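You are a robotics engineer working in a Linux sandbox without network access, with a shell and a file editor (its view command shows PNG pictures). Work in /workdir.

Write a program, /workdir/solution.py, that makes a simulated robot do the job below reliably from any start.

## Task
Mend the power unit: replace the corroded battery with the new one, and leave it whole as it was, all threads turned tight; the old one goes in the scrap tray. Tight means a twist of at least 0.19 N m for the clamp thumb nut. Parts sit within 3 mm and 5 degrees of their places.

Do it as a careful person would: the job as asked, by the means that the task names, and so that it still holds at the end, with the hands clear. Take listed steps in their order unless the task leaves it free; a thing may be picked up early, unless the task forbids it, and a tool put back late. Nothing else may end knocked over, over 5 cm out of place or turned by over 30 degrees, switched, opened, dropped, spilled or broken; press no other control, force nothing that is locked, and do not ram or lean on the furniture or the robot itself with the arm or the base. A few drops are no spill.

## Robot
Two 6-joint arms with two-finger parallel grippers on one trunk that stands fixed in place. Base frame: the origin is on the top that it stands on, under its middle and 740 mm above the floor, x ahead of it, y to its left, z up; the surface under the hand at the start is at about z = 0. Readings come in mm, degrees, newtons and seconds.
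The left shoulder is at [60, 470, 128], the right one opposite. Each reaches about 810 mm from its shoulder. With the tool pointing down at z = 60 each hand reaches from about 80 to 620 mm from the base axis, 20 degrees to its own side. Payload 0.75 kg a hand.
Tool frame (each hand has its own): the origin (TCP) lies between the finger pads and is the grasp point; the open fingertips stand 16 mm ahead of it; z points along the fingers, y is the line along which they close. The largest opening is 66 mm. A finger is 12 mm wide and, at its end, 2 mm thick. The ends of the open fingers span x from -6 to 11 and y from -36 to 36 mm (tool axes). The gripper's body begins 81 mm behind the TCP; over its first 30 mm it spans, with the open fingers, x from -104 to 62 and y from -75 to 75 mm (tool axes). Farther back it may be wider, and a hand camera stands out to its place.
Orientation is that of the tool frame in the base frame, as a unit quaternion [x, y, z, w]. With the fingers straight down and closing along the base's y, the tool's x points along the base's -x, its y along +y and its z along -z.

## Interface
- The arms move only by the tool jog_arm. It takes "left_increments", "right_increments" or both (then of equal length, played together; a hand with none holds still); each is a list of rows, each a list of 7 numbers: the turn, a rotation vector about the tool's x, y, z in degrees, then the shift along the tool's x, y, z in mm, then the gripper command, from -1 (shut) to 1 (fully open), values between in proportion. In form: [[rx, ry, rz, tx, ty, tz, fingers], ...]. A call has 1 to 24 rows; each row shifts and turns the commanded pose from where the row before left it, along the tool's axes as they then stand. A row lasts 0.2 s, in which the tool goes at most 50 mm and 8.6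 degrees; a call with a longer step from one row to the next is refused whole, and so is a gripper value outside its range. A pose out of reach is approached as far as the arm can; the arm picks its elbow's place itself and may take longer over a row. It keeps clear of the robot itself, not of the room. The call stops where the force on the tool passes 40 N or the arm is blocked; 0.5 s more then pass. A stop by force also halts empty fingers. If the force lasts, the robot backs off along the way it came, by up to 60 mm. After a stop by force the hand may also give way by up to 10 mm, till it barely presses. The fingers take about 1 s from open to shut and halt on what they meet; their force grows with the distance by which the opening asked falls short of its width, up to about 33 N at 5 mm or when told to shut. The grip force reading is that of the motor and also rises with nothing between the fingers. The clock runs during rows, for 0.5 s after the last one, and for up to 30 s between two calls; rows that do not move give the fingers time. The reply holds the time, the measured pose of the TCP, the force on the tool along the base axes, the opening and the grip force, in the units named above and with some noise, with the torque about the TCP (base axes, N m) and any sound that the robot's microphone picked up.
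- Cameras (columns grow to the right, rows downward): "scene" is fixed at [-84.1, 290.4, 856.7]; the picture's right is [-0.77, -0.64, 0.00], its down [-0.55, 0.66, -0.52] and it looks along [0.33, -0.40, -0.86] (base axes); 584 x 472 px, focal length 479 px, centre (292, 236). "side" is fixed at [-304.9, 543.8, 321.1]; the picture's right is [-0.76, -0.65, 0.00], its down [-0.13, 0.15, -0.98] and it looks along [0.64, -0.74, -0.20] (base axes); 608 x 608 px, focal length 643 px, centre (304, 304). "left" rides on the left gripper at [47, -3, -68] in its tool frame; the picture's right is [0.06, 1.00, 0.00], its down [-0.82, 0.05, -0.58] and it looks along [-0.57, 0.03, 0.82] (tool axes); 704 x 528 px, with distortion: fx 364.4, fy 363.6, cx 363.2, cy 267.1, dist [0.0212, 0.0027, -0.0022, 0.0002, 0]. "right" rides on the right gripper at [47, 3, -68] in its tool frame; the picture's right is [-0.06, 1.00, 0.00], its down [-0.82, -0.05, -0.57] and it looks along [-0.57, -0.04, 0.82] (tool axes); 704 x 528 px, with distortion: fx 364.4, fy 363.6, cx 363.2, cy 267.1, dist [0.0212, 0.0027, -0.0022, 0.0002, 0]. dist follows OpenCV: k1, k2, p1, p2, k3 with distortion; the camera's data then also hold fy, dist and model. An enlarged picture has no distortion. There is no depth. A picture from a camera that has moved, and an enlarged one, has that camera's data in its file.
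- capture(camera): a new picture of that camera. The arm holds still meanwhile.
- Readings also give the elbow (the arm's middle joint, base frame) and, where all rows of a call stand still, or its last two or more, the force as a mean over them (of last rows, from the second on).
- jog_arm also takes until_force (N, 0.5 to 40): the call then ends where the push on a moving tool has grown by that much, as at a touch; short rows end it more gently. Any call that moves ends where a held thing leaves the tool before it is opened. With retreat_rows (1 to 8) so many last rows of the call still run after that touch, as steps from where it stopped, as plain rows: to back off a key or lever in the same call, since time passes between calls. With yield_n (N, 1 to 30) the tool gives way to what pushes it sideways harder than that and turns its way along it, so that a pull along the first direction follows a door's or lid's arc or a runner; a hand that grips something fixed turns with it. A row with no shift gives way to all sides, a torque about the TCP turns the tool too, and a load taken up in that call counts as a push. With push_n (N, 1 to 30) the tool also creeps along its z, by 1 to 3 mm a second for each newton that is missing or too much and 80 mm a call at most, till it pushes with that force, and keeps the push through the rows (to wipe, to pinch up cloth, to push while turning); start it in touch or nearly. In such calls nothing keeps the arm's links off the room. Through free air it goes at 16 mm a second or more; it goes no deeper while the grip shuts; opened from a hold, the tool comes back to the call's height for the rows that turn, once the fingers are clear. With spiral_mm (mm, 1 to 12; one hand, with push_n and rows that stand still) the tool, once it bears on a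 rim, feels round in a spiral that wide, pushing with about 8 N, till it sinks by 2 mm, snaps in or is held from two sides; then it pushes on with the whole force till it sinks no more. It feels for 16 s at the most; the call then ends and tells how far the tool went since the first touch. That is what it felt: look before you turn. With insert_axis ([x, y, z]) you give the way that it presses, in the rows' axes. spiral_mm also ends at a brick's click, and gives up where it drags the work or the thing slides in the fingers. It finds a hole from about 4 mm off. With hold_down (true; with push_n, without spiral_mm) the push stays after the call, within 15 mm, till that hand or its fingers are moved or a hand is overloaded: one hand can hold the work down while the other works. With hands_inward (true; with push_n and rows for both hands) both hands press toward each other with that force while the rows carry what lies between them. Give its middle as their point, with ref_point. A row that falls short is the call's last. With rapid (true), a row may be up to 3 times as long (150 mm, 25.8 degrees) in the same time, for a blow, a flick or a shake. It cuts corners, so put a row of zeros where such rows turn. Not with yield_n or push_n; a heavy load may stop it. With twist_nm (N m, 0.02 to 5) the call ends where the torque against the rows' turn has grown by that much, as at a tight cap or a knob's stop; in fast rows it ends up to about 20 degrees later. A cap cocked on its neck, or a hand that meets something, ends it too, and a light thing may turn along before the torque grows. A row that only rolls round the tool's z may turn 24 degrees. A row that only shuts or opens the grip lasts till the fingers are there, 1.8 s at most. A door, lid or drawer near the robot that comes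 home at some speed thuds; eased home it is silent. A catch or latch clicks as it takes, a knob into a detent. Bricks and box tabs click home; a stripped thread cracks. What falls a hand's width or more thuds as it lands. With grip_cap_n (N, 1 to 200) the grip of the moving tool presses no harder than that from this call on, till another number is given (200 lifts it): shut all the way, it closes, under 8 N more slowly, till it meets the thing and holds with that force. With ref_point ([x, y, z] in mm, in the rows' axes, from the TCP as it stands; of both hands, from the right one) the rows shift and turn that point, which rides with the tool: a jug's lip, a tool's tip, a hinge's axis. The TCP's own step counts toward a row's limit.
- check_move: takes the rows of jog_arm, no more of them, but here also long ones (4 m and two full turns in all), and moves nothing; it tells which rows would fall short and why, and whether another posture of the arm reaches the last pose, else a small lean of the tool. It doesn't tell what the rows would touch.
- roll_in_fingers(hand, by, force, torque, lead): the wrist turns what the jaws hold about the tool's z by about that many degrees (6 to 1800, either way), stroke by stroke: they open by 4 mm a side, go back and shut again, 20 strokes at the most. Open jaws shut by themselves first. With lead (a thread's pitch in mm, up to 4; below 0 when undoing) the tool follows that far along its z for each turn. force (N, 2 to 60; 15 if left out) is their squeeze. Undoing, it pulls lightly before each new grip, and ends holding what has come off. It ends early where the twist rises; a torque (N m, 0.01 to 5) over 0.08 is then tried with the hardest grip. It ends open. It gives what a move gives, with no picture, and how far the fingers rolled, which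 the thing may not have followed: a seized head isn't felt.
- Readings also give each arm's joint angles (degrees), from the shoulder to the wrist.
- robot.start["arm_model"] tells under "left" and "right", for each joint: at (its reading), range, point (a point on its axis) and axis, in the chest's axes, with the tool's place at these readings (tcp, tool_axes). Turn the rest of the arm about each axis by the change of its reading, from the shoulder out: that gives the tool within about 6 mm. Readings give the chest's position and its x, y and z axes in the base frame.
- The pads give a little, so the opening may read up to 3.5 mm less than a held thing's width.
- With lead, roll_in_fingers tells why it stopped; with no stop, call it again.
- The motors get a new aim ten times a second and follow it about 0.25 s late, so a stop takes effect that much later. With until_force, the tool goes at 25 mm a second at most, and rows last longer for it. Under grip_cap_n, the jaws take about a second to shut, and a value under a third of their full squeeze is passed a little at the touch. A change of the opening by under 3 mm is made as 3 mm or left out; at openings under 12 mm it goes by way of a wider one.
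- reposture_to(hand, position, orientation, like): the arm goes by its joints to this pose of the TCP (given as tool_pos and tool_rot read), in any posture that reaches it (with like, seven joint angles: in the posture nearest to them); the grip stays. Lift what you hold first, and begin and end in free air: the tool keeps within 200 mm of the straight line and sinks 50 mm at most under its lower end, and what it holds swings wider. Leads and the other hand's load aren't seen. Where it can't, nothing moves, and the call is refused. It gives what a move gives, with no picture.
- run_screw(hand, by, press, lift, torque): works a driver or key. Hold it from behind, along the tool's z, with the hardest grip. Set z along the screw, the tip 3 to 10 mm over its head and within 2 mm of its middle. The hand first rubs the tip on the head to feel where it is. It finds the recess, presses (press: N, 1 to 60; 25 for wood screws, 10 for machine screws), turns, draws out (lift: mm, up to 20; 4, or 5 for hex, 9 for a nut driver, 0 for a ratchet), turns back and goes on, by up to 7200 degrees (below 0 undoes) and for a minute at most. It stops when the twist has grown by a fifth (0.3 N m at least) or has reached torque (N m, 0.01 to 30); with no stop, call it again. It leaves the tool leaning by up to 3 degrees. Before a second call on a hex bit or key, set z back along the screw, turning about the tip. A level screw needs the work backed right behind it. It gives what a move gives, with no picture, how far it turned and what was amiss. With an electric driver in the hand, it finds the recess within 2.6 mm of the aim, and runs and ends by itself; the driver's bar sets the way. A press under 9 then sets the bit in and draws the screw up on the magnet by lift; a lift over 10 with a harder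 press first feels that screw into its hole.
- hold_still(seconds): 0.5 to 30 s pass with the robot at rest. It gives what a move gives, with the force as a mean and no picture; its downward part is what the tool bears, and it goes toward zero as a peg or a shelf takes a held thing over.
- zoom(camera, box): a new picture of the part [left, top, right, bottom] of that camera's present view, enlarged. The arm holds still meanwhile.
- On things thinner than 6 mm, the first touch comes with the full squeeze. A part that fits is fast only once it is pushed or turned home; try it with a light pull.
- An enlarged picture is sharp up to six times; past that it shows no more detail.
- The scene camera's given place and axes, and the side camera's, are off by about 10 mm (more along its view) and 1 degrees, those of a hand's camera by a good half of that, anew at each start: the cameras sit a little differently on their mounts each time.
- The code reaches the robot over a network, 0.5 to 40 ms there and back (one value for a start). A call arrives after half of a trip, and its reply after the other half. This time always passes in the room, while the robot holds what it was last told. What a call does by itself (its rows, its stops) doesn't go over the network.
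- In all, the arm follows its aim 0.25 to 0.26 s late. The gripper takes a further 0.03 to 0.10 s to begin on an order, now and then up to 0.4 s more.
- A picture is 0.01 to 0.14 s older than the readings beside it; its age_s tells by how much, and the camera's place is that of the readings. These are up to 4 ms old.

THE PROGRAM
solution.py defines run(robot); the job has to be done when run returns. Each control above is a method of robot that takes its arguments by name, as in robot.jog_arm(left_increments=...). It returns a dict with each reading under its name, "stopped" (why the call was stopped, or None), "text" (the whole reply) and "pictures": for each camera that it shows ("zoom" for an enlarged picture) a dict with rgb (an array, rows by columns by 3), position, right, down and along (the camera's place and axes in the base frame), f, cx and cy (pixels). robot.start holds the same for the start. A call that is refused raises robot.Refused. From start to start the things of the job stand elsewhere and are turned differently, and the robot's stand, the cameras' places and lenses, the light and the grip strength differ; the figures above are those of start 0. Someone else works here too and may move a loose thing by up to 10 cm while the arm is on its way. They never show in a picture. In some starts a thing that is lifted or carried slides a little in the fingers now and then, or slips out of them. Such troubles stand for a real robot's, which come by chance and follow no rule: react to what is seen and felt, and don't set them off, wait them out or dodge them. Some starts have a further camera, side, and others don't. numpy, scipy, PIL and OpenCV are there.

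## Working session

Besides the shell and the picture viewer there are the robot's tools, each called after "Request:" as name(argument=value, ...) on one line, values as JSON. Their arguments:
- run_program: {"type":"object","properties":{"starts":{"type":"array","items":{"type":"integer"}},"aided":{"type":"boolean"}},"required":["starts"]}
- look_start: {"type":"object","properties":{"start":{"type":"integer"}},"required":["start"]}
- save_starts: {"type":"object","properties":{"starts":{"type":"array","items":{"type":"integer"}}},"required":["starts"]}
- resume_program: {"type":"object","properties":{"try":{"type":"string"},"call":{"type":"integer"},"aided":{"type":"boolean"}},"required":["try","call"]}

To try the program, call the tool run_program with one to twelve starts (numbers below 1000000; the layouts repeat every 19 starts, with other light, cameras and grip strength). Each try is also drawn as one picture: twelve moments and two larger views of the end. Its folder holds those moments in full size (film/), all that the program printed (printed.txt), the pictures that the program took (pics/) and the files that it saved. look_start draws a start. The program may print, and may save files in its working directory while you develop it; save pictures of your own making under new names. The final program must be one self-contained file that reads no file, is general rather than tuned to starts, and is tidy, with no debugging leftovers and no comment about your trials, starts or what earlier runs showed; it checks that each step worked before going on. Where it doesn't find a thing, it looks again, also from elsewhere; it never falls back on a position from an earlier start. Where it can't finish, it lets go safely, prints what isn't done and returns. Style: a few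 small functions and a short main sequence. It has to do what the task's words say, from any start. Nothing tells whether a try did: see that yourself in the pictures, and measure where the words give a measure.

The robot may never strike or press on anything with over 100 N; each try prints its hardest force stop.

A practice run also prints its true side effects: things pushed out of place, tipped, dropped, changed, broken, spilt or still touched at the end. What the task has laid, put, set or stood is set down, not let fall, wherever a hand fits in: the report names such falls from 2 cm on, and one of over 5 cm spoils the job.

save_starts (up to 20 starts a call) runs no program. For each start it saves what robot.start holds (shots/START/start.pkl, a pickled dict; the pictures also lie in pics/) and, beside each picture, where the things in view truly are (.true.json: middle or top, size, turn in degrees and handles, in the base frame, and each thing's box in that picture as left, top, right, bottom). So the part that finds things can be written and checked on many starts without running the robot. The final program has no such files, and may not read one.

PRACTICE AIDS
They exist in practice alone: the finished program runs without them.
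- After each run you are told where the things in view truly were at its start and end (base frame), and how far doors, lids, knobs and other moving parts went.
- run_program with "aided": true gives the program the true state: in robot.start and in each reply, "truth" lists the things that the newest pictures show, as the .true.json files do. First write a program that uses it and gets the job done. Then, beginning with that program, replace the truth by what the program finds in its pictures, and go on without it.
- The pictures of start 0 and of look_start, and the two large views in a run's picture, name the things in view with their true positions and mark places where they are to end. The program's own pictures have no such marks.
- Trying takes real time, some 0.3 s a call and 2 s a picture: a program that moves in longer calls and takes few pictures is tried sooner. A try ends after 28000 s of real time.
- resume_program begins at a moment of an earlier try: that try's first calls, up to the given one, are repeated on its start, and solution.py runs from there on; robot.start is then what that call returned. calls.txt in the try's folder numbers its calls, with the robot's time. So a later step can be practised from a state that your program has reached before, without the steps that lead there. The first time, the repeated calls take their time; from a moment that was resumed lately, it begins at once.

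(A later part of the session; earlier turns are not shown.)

View /tmp/a.png

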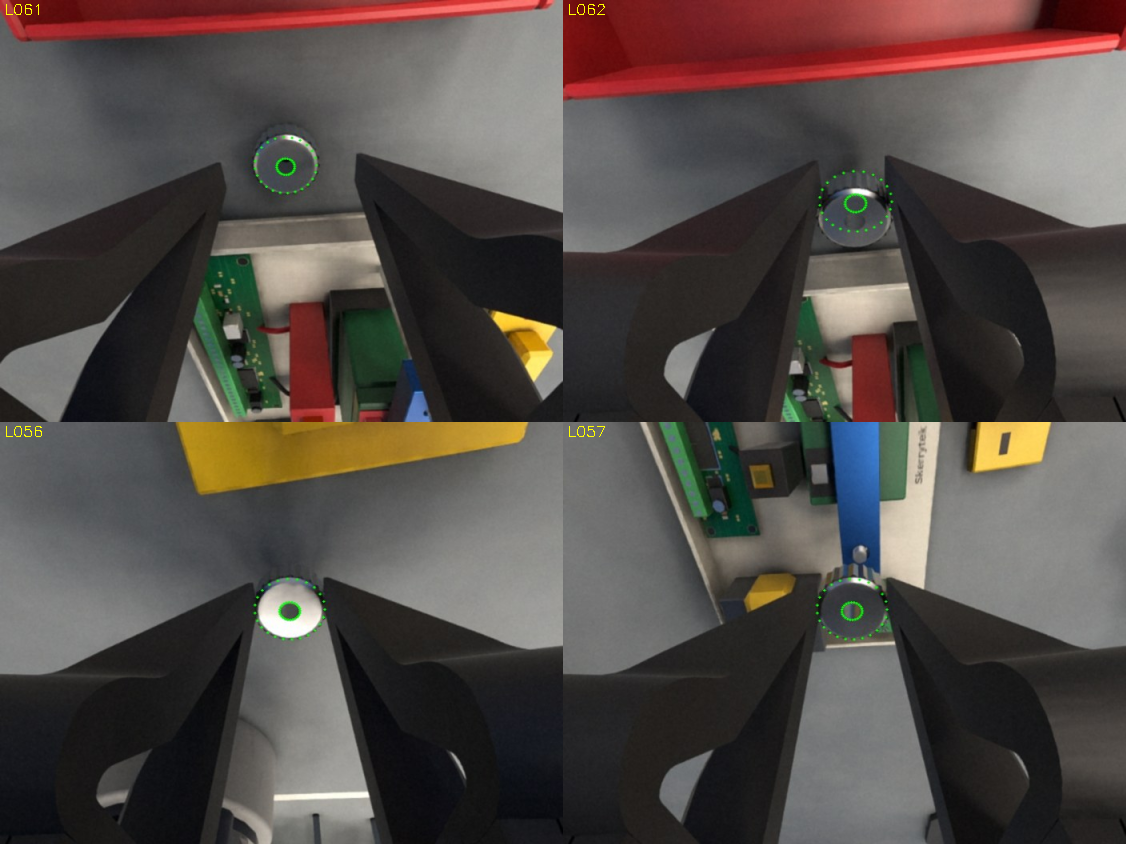

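```bash
cd /workdir; cat src/a_base.py
```

```text
"""Replace the battery of the power unit. Lengths are in mm, angles in degrees.

Each hand camera matches solid models of the things to the edges in its picture. A few such
views of the unit calibrate the arms; a fresh view precedes every grasp and every fitting.
"""
import itertools

import cv2
import numpy as np
from numpy.linalg import inv, norm
from scipy.optimize import least_squares
from scipy.spatial import ConvexHull
from scipy.spatial.transform import Rotation


class Trouble(Exception):
    """A step did not work out."""


# ---------------------------------------------------------------- geometry

def pose(shift=(0, 0, 0), turn=(0, 0, 0)):
    T = np.eye(4)
    T[:3, :3] = cv2.Rodrigues(np.radians(np.array(turn, float)))[0]
    T[:3, 3] = shift
    return T


def pose_of(origin, axes):
    return pose(origin, Rotation.from_matrix(np.transpose(axes)).as_rotvec(degrees=True))


def down(point, yaw):
    """The tool at a point, fingers down."""
    return pose(point, (0, 0, yaw)) @ pose(turn=(0, 180, 0))


def raised(T, height):
    return pose((0, 0, height)) @ T


def gap(A, B):
    """The shift and the turn that take pose A to pose B."""
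    turn = Rotation.from_matrix(B[:3, :3] @ A[:3, :3].T).as_rotvec(degrees=True)
    return np.r_[B[:3, 3] - A[:3, 3], turn]


def apply(T, points):
    return np.asarray(points, float) @ T[:3, :3].T + T[:3, 3]


def grid(*axes):
    return np.stack(np.meshgrid(*axes, indexing="ij"), -1).reshape(-1, len(axes)).astype(float)


class Solid:
    """A coloured convex body. One that is not 'matched' only hides others."""

    def __init__(self, corners, colour, matched=True):
        self.corners, self.colour, self.matched = np.array(corners, float), colour, matched
        hull = ConvexHull(self.corners)
        faces = hull.equations
        self.planes = faces[np.unique(faces.round(5), axis=0, return_index=True)[1]]
        edges = np.array([(i, j, *np.delete(hull.simplices[i], k))
                          for i, near in enumerate(hull.neighbors) for k, j in enumerate(near)
                          if j > i and faces[i, :3] @ faces[j, :3] < 0.99999])
        self.edge_faces, self.edges = faces[edges[:, :2]], self.corners[edges[:, 2:]]

    def heights(self, points):
        return points @ self.planes[:, :3].T + self.planes[:, 3]

    def hit(self, eye, rays):
        slope = rays @ self.planes[:, :3].T
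        reach = -self.heights(eye) / np.where(abs(slope) < 1e-9, 1e-9, slope)
        enter = np.where(slope <= -1e-9, reach, 0).max(1)
        leave = np.where(slope > -1e-9, reach, np.inf).min(1)
        return np.where(enter < leave, enter, np.inf)


def box(x, y, z, colour, bevel=0, matched=True):
    corners = grid(x, y, z)
    if bevel:
        inward = np.sign(corners.mean(0) - corners) * bevel
        corners = np.vstack([corners + inward * axes for axes in 1 - np.eye(3)])
    return Solid(corners, colour, matched)


def drum(y, radius, z, colour):
    angles = np.arange(12) * np.pi / 6
    corners = [(radius * np.cos(a), y + radius * np.sin(a), h) for a in angles for h in z]
    return Solid(corners, colour, matched=False)


def walls(x, y, z, thick, colour):
    return [box((x[0], x[0] + thick), y, z, colour), box((x[1] - thick, x[1]), y, z, colour),
            box(x, (y[0], y[0] + thick), z, colour), box(x, (y[1] - thick, y[1]), z, colour)]


def cast(bodies, eye, rays):
    """How far each ray goes till it meets one of the bodies, and the colour there."""
    depth, colour = np.full(len(rays), np.inf), np.tile(np.array(TABLE, float), (len(rays), 1))
    for solids, T in bodies:
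        own_eye, own_rays = apply(inv(T), eye), rays @ T[:3, :3]
        for solid in solids:
            reach = solid.hit(own_eye, own_rays)
            colour[reach < depth] = solid.colour
            depth = np.minimum(reach, depth)
    return depth, colour


# ---------------------------------------------------------------- the things

TABLE, CREAM, BLACK, DARK = (120, 122, 120), (205, 195, 170), (40, 38, 36), (58, 56, 54)
GREY, STEEL, RED, BLUE = (112, 104, 90), (150, 150, 150), (160, 35, 30), (30, 80, 160)
YELLOW, GREEN, BOARD, LIME = (220, 165, 30), (38, 100, 55), (18, 72, 42), (60, 140, 70)
STUDS = (-68, 68)

UNIT = [box((-47, 103), (-100, 160), (0, 6.3), CREAM),
        *walls((-47, 103), (-100, 160), (0, 22.7), 2.8, CREAM)[1:],
        *walls((-26.15, 26.15), (-53.15, 53.15), (6.3, 18.1), 3.8, BLACK),
        box((63.9, 98.3), (-84.7, 75.1), (6.3, 9.7), BOARD),
        box((91, 98.5), (-67, 62), (9.7, 20), LIME, matched=False),
        box((-26, -7.6), (112.2, 148), (6.3, 20), LIME),
        box((27.2, 88.5), (104.7, 149.9), (6.3, 39.4), DARK),
        box((43, 72.9), (100.3, 154), (6.3, 45.2), YELLOW, bevel=4.8),
        box((30.3, 47.7), (27.1, 44.7), (6.3, 58.4), BLACK),
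        box((30.3, 47.7), (-44.7, -27.1), (6.3, 58.4), RED),
        *[box((35, 43), (y - 4, y + 4), (58.4, 64.8), YELLOW, matched=False) for y in (-36, 36)],
        *[drum(y, 3, (6.3, 77), STEEL) for y in STUDS]]
TRAY = [box((-60, 60), (-85, 85), (0, 4), RED), *walls((-60, 60), (-85, 85), (0, 30), 3, RED)]
CONNECTOR = [box((-18.6, 18.6), (-45.8, 45.8), (0, 10), YELLOW),
             box((-7, 7), (-20, 20), (10, 26), YELLOW),
             box((-1, 4), (-36, -30), (10, 10.1), RED, matched=False),
             box((3, 6), (31, 39), (10, 10.1), BLACK, matched=False)]
BAR = [box((-8.85, 8.85), (-81.85, 81.85), (0, 10), BLUE)]
NUT = [drum(0, 12, (0, 12), STEEL)]


def battery(colour):
    return [box((-21.35, 21.35), (-48.35, 48.35), (0, 52), colour),
            box((10, 21), (-45, -27), (52, 52.2), RED), box((10, 21), (27, 45), (52, 52.2), BLACK),
            *[box((12, 19), (y - 3.5, y + 3.5), (52, 55), STEEL, matched=False) for y in (-36, 36)]]


def gripper(opening):
    """The fingers, their carriers and the camera, in the tool frame."""
    solids = [box((30, 70), (-25, 25), (-100, -58), BLACK, matched=False)]
    for side in (1, -1):
        def section(x, y, z):
            return grid(x, side * (opening / 2 + np.array(y)), [z])
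        tip, knuckle = section((-2, 8), (0, 1.6), 16), section((-14.6, 18), (3, 16.8), -24)
        root = [*section((-15, 20), (2, 30), -24), *section((-25, 36), (3, 45), -55)]
        solids += [Solid([*tip, *knuckle], BLACK), Solid(root, BLACK, matched=False)]
    return solids


class Thing:
    """Its frame stands on the middle of its foot, with y along its length."""

    def __init__(self, name, solids, grip=0, width=0, seat=(0, 0, 0), entry=0):
        self.name, self.solids = name, solids
        self.grip = grip            # height of the TCP when it is held
        self.width = width          # across the fingers
        self.seat = pose(seat)      # its place in the unit
        self.entry = entry          # height over the seat at which it first meets the unit
        self.carrier, self.place = None, None

    @property
    def pose(self):
        return self.carrier.pose @ self.place if self.carrier else self.place

    def put(self, T, carrier=None):
        """Note where it is, and whether the unit or an arm carries it."""
        self.carrier, self.place = carrier, inv(carrier.pose) @ T if carrier else T


# ---------------------------------------------------------------- seeing

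def camera_pose(data):
    return pose_of(data["position"], [data["right"], data["down"], data["along"]])


class Picture:
    """A camera's picture; 'fingers' are the bodies that always stand in its way."""

    def __init__(self, data, place=None, fingers=()):
        self.image = cv2.GaussianBlur(data["rgb"].astype(np.float32), (0, 0), 0.7)
        self.place, self.fingers = camera_pose(data) if place is None else place, list(fingers)
        self.focal = np.array([data["f"], data.get("fy", data["f"])])
        self.centre = np.array([data["cx"], data["cy"]]) - 0.5
        self.dist = np.array(data.get("dist", np.zeros(5)), float)

    def pixels(self, T, points):
        seen = apply(inv(self.place) @ T, points)
        xy = seen[..., :2] / np.maximum(seen[..., 2:], 1e-3)
        r2 = np.minimum((xy * xy).sum(-1, keepdims=True), 4)
        k1, k2, p1, p2, _ = self.dist
        scale = 1 + k1 * r2 + k2 * r2 * r2 + 2 * (xy @ (p2, p1))[..., None]
        return (xy * scale + r2 * (p2, p1)) * self.focal + self.centre

    def trace(self, bodies, pixels):
        flat = ((pixels - self.centre) / self.focal).reshape(-1, 1, 2)
        xy = cv2.undistortPoints(flat, np.eye(3), self.dist)[:, 0]
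        rays = np.c_[xy, np.ones(len(xy))] @ self.place[:3, :3].T
        return cast([*bodies, *self.fingers], self.place[:3, 3], rays)

    def shows(self, pixels):
        return ((pixels > 4) & (pixels < np.array(self.image.shape[1::-1]) - 5)).all(-1)

    def clear(self):
        """An image that is 1 where no finger is in the way and 0 elsewhere."""
        rows, columns = self.image.shape[:2]
        pixels = grid(np.arange(2, rows, 4), np.arange(2, columns, 4))[:, ::-1]
        free = np.isinf(self.trace([], pixels)[0]).reshape(len(range(2, rows, 4)), -1)
        return cv2.resize(cv2.erode(free.astype(np.float32), None), (columns, rows))


def sample(image, pixels):
    return cv2.remap(image, pixels.astype(np.float32), None, cv2.INTER_LINEAR)


def shades(rgb):
    """Hue and, with less weight, brightness; other light only adds a constant to them."""
    mix = np.array([[1, -1, 0], [0.5, 0.5, -1], [0.15, 0.15, 0.15]], np.float32)
    return np.log(np.float32(rgb) + 12) @ mix.T


def marks(bodies, eye, count, margin=14):
    """Points that the eye sees on a thing and on the table around it, with their colours."""
    corners = np.vstack([apply(T, solid.corners) for solids, T in bodies for solid in solids])
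    shadow = (eye + (corners - eye) * eye[2] / np.maximum(eye[2] - corners[:, 2:], 50))[:, :2]
    low, size = shadow.min(0) - margin, np.ptp(shadow, axis=0) + 2 * margin
    counts = np.ceil(size * np.sqrt(count / size.prod()))
    rays = grid(*[a + s * (np.arange(n) + 0.5) / n for a, s, n in zip(low, size, counts)], [0]) - eye
    depth, colour = cast(bodies, eye, rays)
    return eye + np.minimum(depth, 1)[:, None] * rays, colour


def spot(picture, bodies, middle, span):
    """A thing's rough pose on the table, within a span around a point, and how well it fits."""
    image, clear = shades(picture.image), picture.clear()
    neutral = (clear > 0.95) & (norm(image[..., :2], axis=-1) < 0.4)
    image = cv2.GaussianBlur(np.dstack([image - np.median(image[neutral], axis=0), clear]), (0, 0), 1.5)
    best, around = pose((*middle, 0)), np.arange(0, 360, 15)
    for turns, reach, step, count in ((around[::2], span, 14, 70), (around, (42, 42), 7, 200),
                                      (grid(range(-12, 13, 3), (0, 180)).sum(1), (9, 9), 3, 900)):
        shifts, results = grid(*[np.arange(-r, r + 1, step) for r in reach], [0]), []
        for T in (best @ pose(turn=(0, 0, yaw)) for yaw in turns):
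            points, colours = marks(bodies, apply(inv(T), picture.place[:3, 3]), count)
            found = sample(image, picture.pixels(pose(), apply(T, points) + shifts[:, None]))
            shown = found[..., 3:] > 0.95
            a, b = shown * found[..., :3], shown * (shades(colours) - shades(TABLE))
            energy = np.maximum((a * a + b * b).sum((1, 2)), 1.2 * (b * b).sum((1, 2)).max() + 1e-3)
            score = 2 * (a * b).sum((1, 2)) / energy * np.minimum(1, shown.mean((1, 2)) / 0.6)
            results.append((score.max(), pose(shifts[score.argmax()]) @ T))
        score, best = max(results, key=lambda result: result[0])
    return best, score


def outline(picture, bodies, T, others, spacing):
    """Points on the visible outlines: in the model, in the picture, the normals, the colour steps."""
    eye, rows = apply(inv(T), picture.place[:3, 3]), []
    for solid in (solid for solid in bodies[0][0] if solid.matched):
        facing = solid.edge_faces @ (*eye, 1) > 0
        for a, b in solid.edges[facing[:, 0] != facing[:, 1]]:
            count = round(norm(b - a) * picture.focal[0] / norm((a + b) / 2 - eye) / spacing) or 1
            rows += [(a + (b - a) * (k + 0.5) / count, b - a, solid.corners.mean(0), solid.colour)
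                     for k in range(count)]
    points, along, inside, colour = np.transpose(rows, (1, 0, 2))
    pixels = picture.pixels(T, points)
    normal = (picture.pixels(T, points + 0.001 * along) - pixels)[:, ::-1] * (1, -1)
    inward = picture.pixels(T, points + 0.01 * (inside - points)) - pixels
    normal *= (-np.sign((inward * normal).sum(1)) / (norm(normal, axis=1) + 1e-12))[:, None]
    depth = apply(inv(picture.place) @ T, points)[:, 2]
    scene = [(solids, T @ place) for solids, place in bodies] + others
    (behind, beside), (before, own) = (picture.trace(scene, pixels + s * normal) for s in (1.5, -1.5))
    step = colour - beside
    keep = (picture.shows(pixels) & (own == colour).all(1) & (behind > depth - 3)
            & (abs(before - depth) < 25) & (norm(step, axis=1) > 25))
    if keep.sum() < 25:
        raise Trouble("too little of the thing is in view")
    return points[keep], pixels[keep], normal[keep], step[keep]


def nudged(T, change, pivot):
    return T @ pose((0, 0, pivot)) @ pose(change[:3], change[3:]) @ pose((0, 0, -pivot))


def pixel_rates(picture, T, points, pivot):
    """How the points move in the picture with each of the six ways to change the pose."""
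    now = picture.pixels(T, points)
    return np.array([picture.pixels(nudged(T, e / 100, pivot), points) - now for e in np.eye(6)]) * 100


def search_edges(picture, bodies, T, others, doubt, pivot):
    """Try many poses about T, from coarse to fine, for the one whose outline lies on edges."""
    points, pixels, normal, step = outline(picture, bodies, T, others, 7)
    rates = pixel_rates(picture, T, points, pivot) * doubt[:, None, None]
    ways, effect, _ = np.linalg.svd((rates * normal).sum(-1) / np.sqrt(len(points)), False)
    size = norm(step, axis=1, keepdims=True)
    step = (step / size / (size + 30)).astype(np.float32)
    rng = np.random.default_rng(0)
    tries, blur = rng.normal(0, 1.3, (3000, 6)), max(effect[0] / 3, 2)
    while True:
        image, at = cv2.GaussianBlur(picture.image, (0, 0), 0.6 * blur), np.tensordot(tries, rates, 1)
        inner, outer = (np.clip(pixels + at + s * normal, 0, np.array(image.shape[1::-1]) - 1)
                        for s in (-blur, blur))
        rise = np.einsum("tpc,pc->tp", sample(image, inner) - sample(image, outer), step)
        tries = tries[np.argsort(0.003 * (tries ** 2).sum(1) - np.tanh(2 * rise).mean(1))[:40]]
        if blur <= 1.5:
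            return nudged(T, tries[0] * doubt, pivot)
        spread = rng.normal(size=(1500, 6)) * np.minimum(0.5 * blur / (effect + 1e-6), 0.5)
        tries, blur = np.vstack([tries, rng.choice(tries, 1500) + spread @ ways.T]), 0.72 * blur


def nearest_edges(picture, pixels, normal, step, reach):
    """How far along each normal the expected colour step lies, and whether there is one."""
    offsets = np.arange(-reach - 2, reach + 3)
    profile = sample(picture.image, pixels[:, None] + offsets[:, None] * normal[:, None])
    rise = np.einsum("poc,pc->po", profile[:, :-2] - profile[:, 2:], step / norm(step, axis=1)[:, None])
    before, here, after, offsets = rise[:, :-2], rise[:, 1:-1], rise[:, 2:], offsets[2:-2]
    merit = (here >= before) * (here >= after) * (here > 5) * np.sqrt(abs(here))
    best = np.arange(len(pixels)), (merit * np.exp(-0.5 * (offsets / reach) ** 2)).argmax(1)
    fraction = 0.5 * (before - after) / np.minimum(before - 2 * here + after, -1e-6)
    return offsets[best[1]] + np.clip(fraction[best], -0.5, 0.5), merit[best] > 0


def fit_edges(picture, bodies, guess, others, doubt, pivot):
    """The pose that lays the outline on the picture's edges, and the share of it that fits."""
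    doubt = np.array(doubt, float)
    T = search_edges(picture, bodies, guess, others, doubt, pivot)
    for reach in (5, 4, 3, 2):
        points, pixels, normal, step = outline(picture, bodies, T, others, 5)
        miss, found = nearest_edges(picture, pixels, normal, step, reach)
        rates = (pixel_rates(picture, T, points, pivot) * normal).sum(-1)
        moved = gap(pose(), pose((0, 0, -pivot)) @ inv(guess) @ T @ pose((0, 0, pivot)))
        change = np.zeros(6)
        for scale in reach / np.array([2, 3, 4, 5, 5]):
            weight = 0.1 * found / (scale + (miss - change @ rates) ** 2 / scale) ** 2
            change = np.linalg.solve(rates * weight @ rates.T + np.diag(doubt ** -2),
                                     rates @ (weight * miss) - moved / doubt ** 2)
        T = nudged(T, change, pivot)
    return T, np.mean(found & (abs(miss - change @ rates) < 1))


def fit_rings(picture, guess, span, scale=4):
    """A nut's pose from the circles of its hole and its rim, and how clearly they show."""
    def plane(half):
        steps = np.arange(-half * scale, half * scale + 1) / scale
        return grid(steps, steps, [12]).reshape(len(steps), len(steps), 3)

    points, ring = plane(span + 13), plane(13) @ (1, 1j, 0)
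    pixels = picture.pixels(guess, points)
    image = cv2.GaussianBlur(np.log(sample(picture.image, pixels).mean(-1) + 20), (0, 0), 1)
    slope = (np.gradient(image, axis=0) + 1j * np.gradient(image, axis=1)) * scale
    slope *= sample(picture.clear(), pixels) > 0.95
    lines = slope ** 2 / (abs(slope) ** 2 + 0.05 ** 2)
    score = 1
    for field, order, radius, width in ((lines, 2, 3.3, 0.4), (lines, 2, 11, 0.7)):
        band = np.exp(-0.5 * ((abs(ring) - radius) / width) ** 2)
        kernel = band / band.sum() * np.exp(1j * order * np.angle(ring))
        match = sum(cv2.matchTemplate(part(field).astype(np.float32), part(kernel).astype(np.float32),
                                      cv2.TM_CCORR) for part in (np.real, np.imag))
        score = score * np.sqrt(np.maximum(match, 0))
    best = np.array(np.unravel_index(score.argmax(), score.shape)) / scale - span
    return guess @ pose((*best, 0)), score.max()
```

```bash
cd /workdir; cat src/b_arm.py
```

```text
# ---------------------------------------------------------------- the arms

JOINTS = [0, 1, 3, 4, 5, 6]                             # the model's third joint is fixed
LAG = np.array([0.2, 0.9, 0.45, 0.1, 0.2, 0.2])         # friction leaves each joint about this far behind
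FINE = np.array([0.04, 0.1, 0.06, 0.08, 0.08, 0.2])     # smaller steps are not worth making
SHOULDER = np.eye(6)[1]
WRIST, STRETCH, REACH = 200, 590, 568                   # wrist to TCP; shoulder to wrist; to work
OVER_ALL = 95                                           # clears everything on the unit


class Arm:
    """Poses are true ones: the joint readings 'q' with the calibrated 'offset' added."""

    def __init__(self, robot, name):
        self.robot, self.name = robot, name
        model, chest = robot.start["arm_model"][name], np.array(robot.start["chest position"])
        self.points, self.axes, self.zero, self.limits = (
            np.array(model[key])[JOINTS] for key in ("point", "axis", "at", "range"))
        self.points += chest
        self.shoulder, self.home = self.points[1], pose_of(chest + model["tcp"], model["tool_axes"])
        self.sense = np.sign(self.axes[5] @ self.home[:3, 2])
        self.offset, self.opening, self.held, self.views = np.zeros(6), 66, None, []
        self.read(robot.start)
        self.aim, self.sag, self.lag, self.went = self.q, np.zeros(6), LAG, np.zeros(6)
        self.given_mount = inv(self.pose) @ camera_pose(robot.start["pictures"][name])
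        self.mount = self.rough_mount = self.given_mount

    def chain(self, q):
        """The tool's pose at these joint angles, and its rates of change with them."""
        T, axes, points = pose(), [], []
        for point, axis, angle in zip(self.points, self.axes, q - self.zero):
            axes.append(T[:3, :3] @ axis)
            points.append(apply(T, point))
            turn = pose(turn=axis * angle)
            turn[:3, 3] = point - apply(turn, point)
            T = T @ turn
        T = T @ self.home
        return T, np.hstack([np.radians(np.cross(axes, T[:3, 3] - points)), axes]).T

    def solve(self, goal, q):
        for _ in range(40):
            T, rates = self.chain(q)
            step = np.linalg.lstsq(rates, gap(T, goal), rcond=None)[0]
            q = q + step / max(1, abs(step).max() / 15)
            if abs(step).max() < 0.01:
                break
        return (q + 180) % 360 - 180

    def joints_for(self, goal):
        """The readings at a pose; the tool leans outward if it can't get there otherwise."""
        outward = goal[:3, 3] - self.shoulder
        lean, T = pose(turn=np.cross(outward, (0, 0, 1)) / norm(outward[:2])), goal.copy()
        for _ in range(60):
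            if norm(outward - WRIST * T[:3, 2]) > STRETCH:
                T[:3, :3] = lean[:3, :3] @ T[:3, :3]
        q = self.solve(T, self.q + self.offset) - self.offset
        return np.clip(q, self.limits[:, 0] + 2, self.limits[:, 1] - 2)

    def distance(self, T):
        return norm(T[:2, 3] - self.shoulder[:2])

    @property
    def pose(self):
        return self.chain(self.q + self.offset)[0]

    def read(self, reply):
        pos, rot, angles, self.width, self.force, self.torque = (reply[f"{self.name}_{key}"] for key in (
            "tool_pos", "tool_rot", "joint angles", "gripper_width", "ft_force", "torque"))
        self.q = self.solve(pose_of(pos, Rotation.from_quat(rot).as_matrix().T), np.array(angles)[JOINTS])
        return reply

    def picture(self):
        data = self.robot.capture(camera=self.name)["pictures"][self.name]
        self.q = self.solve(camera_pose(data) @ inv(self.given_mount), self.q)
        return Picture(data, self.pose @ self.mount, [(gripper(self.width)[1:], self.pose)])

    def jog(self, aims, wait=0):
        """Lead the joints' aim through these angles, then wait for so many rows."""
        at, rows = self.chain(self.aim)[0], []
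        for goal in (self.chain(aim)[0] for aim in aims):
            step = gap(pose(), inv(at) @ goal)
            for left in range(int(max(norm(step[:3]) / 45, norm(step[3:]) / 8)) + 1, 0, -1):
                step = gap(pose(), inv(at) @ goal) / left
                rows.append([*step[3:].round(3).tolist(), *step[:3].round(2).tolist()])
                at = at @ pose(rows[-1][3:], rows[-1][:3])
        self.aim = aims[-1]
        return self.play(rows + [[0] * 6] * wait)

    def play(self, rows, **options):
        rows, heard = [[*row, float(self.opening / 33 - 1)] for row in rows], ""
        for first in range(0, len(rows), 24):
            reply = self.read(self.robot.jog_arm(**{self.name + "_increments": rows[first:first + 24]},
                                                 **options))
            heard += reply["text"]
            if reply["stopped"]:
                self.aim = self.q
                raise Trouble(reply["stopped"])
        return heard

    def ease(self):
        """Aim where the joints are, so that they neither push nor creep on."""
        self.jog([self.q - self.sag])

    def move(self, goal, step=30, touching=False):
        """Go in a straight line, each joint aimed ahead by as much as friction holds it back."""
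        start, way = self.pose[:3, 3], self.joints_for(goal) - self.q
        count, path = int(max(norm(goal[:3, 3] - start) / step, abs(way).max() / 7)) + 1, [self.q]
        for part in np.arange(1, count + 1) / count:
            T = self.chain(self.q + self.offset + part * way)[0]
            T[:3, 3] = start + part * (goal[:3, 3] - start)
            path.append(self.joints_for(T))
        going = np.sign(np.diff(path, axis=0)) * (abs(way) > FINE)
        heard = self.jog(path[1:] - self.sag + going * self.lag, wait=1 if touching else 3)
        if not touching:
            self.learn(going[-1], self.q - path[-1])
        return heard

    def learn(self, going, miss):
        """Put a miss down to sag or, in a joint that has turned back, to friction as well."""
        turned = going * self.went < 0
        self.sag = np.clip(self.sag + miss * abs(going) * np.where(turned, 0.5, 0.8), -2.5, 2.5)
        self.lag = np.clip(self.lag - 0.2 * miss * going * turned, LAG / 3, LAG * 2)
        self.went = np.where(going, going, self.went)

    def settle(self, goal, within=0.5):
        """Move and correct, till the tool is within so many mm sideways and as many degrees."""
        for _ in range(12):
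            if norm(gap(self.pose, goal) * (1, 1, 0.4, 0.7, 0.7, 0.7)) < within:
                break
            self.move(goal, step=10)
        self.ease()

    def hover(self, goal, height):
        """The pose above a goal from which the shoulder alone leads down to it."""
        return self.chain(self.joints_for(goal) + self.offset - SHOULDER * np.degrees(height / self.distance(goal)))[0]

    def dip(self, depth):
        """Sink by the shoulder alone, which keeps the tool best on its line; whether it touched."""
        level, angle = self.pose[2, 3] - depth, np.degrees(depth / self.distance(self.pose))
        self.jog([self.aim + SHOULDER * (self.lag + angle * part) for part in (0.5, 1)], wait=3)
        return self.pose[2, 3] > level + 2

    def feel_around(self):
        """Press down and search in a spiral for the way in."""
        self.ease()
        self.read(self.robot.jog_arm(**{self.name + "_increments": [[0] * 6 + [-1]] * 3},
                                     push_n=8, spiral_mm=3))
        self.aim = self.q

    def travel(self, goal):
        """Go up, across and down, so that the fingers and what they hold clear the unit."""
        level = OVER_ALL + (self.held.grip if self.held else 16)
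        if norm(gap(self.pose, goal)[[0, 1, 5]]) > 15:
            if self.pose[2, 3] < level - 5:
                self.move(raised(self.pose, level - self.pose[2, 3]), step=20)
            if goal[2, 3] < level:
                self.move(raised(goal, level - goal[2, 3]))
        self.move(goal, step=20 if goal[2, 3] < level else 30)

    def lower(self, goal, force):
        """Sink toward a pose and on past it, till something pushes back this hard or snaps in."""
        going = np.sign(self.joints_for(raised(goal, -5)) - self.joints_for(goal))
        for height in np.arange(self.pose[2, 3] - goal[2, 3] - 1, -12 - force, -2):
            heard = self.jog([self.joints_for(raised(goal, height)) - self.sag + going * self.lag])
            if self.force[2] > force or "snap" in heard:
                return heard
        raise Trouble("nothing was felt under the tool")

    def twist(self, angle, **options):
        """Roll the wrist alone to this angle, counted clockwise from its middle."""
        turn = angle - self.sense * self.aim[5]
        count = int(abs(turn) / 22) + 1
        step = round(float(turn) / count, 2)
        self.aim = self.aim + (0, 0, 0, 0, 0, self.sense * step * count)
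        self.play([[0, 0, step, 0, 0, 0]] * count, **options)

    def gives(self):
        """Whether what the fingers hold follows a light pull."""
        self.ease()
        start, aim = self.pose[2, 3], self.aim
        for angle in np.arange(0.5, 3, 0.25):
            self.jog([aim - SHOULDER * angle], wait=1)
            if self.force[2] < -8 or self.pose[2, 3] > start + 3:
                break
        self.ease()
        return self.pose[2, 3] > start + 3

    def open(self, opening):
        self.opening, self.held = opening, None
        self.play([[0] * 6] * 3)

    def rest(self):
        goal = down((260, self.shoulder[1], 250), 0)
        if norm(gap(self.pose, goal)) > 40:
            self.travel(goal)


def calibrate(arms, unit):
    """Find the joint offsets and camera mounts under which all views agree on the unit's pose."""
    def misfit(x):
        unit.put(pose((*x[:2], 0), (0, 0, x[2])))
        errors = []
        for arm, own in zip(arms, x[3:].reshape(-1, 12)):
            arm.offset, arm.mount = own[:6], pose(own[6:9], own[9:]) @ arm.rough_mount
            errors += [own / (4, 2, 2, 4, 4, 4, 3, 1, 1, 0.7, 0.7, 0.3)]
            errors += [gap(arm.chain(q + arm.offset)[0] @ arm.mount @ seen, unit.pose)
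                       / (0.7, 0.7, 0.7, 0.25, 0.25, 0.25) for q, seen in arm.views]
        return np.concatenate(errors)

    start = np.r_[gap(pose(), unit.pose)[[0, 1, 5]], np.zeros(12 * len(arms))]
    plain = least_squares(misfit, start, max_nfev=15).x
    misfit(least_squares(misfit, plain, loss="soft_l1", max_nfev=15).x)


def mount_camera(arm):
    """Find where the hand's camera sits, from the outline of the fingers in its picture."""
    picture = Picture(arm.robot.capture(camera=arm.name)["pictures"][arm.name], arm.mount)
    doubt, fingers = (6, 4, 7, 0.4, 0.4, 0.4), [(gripper(arm.width)[1:], pose())]
    tool, share = fit_edges(picture, fingers, pose(), [], doubt, 0)
    arm.mount = arm.rough_mount = inv(tool) @ arm.mount
```

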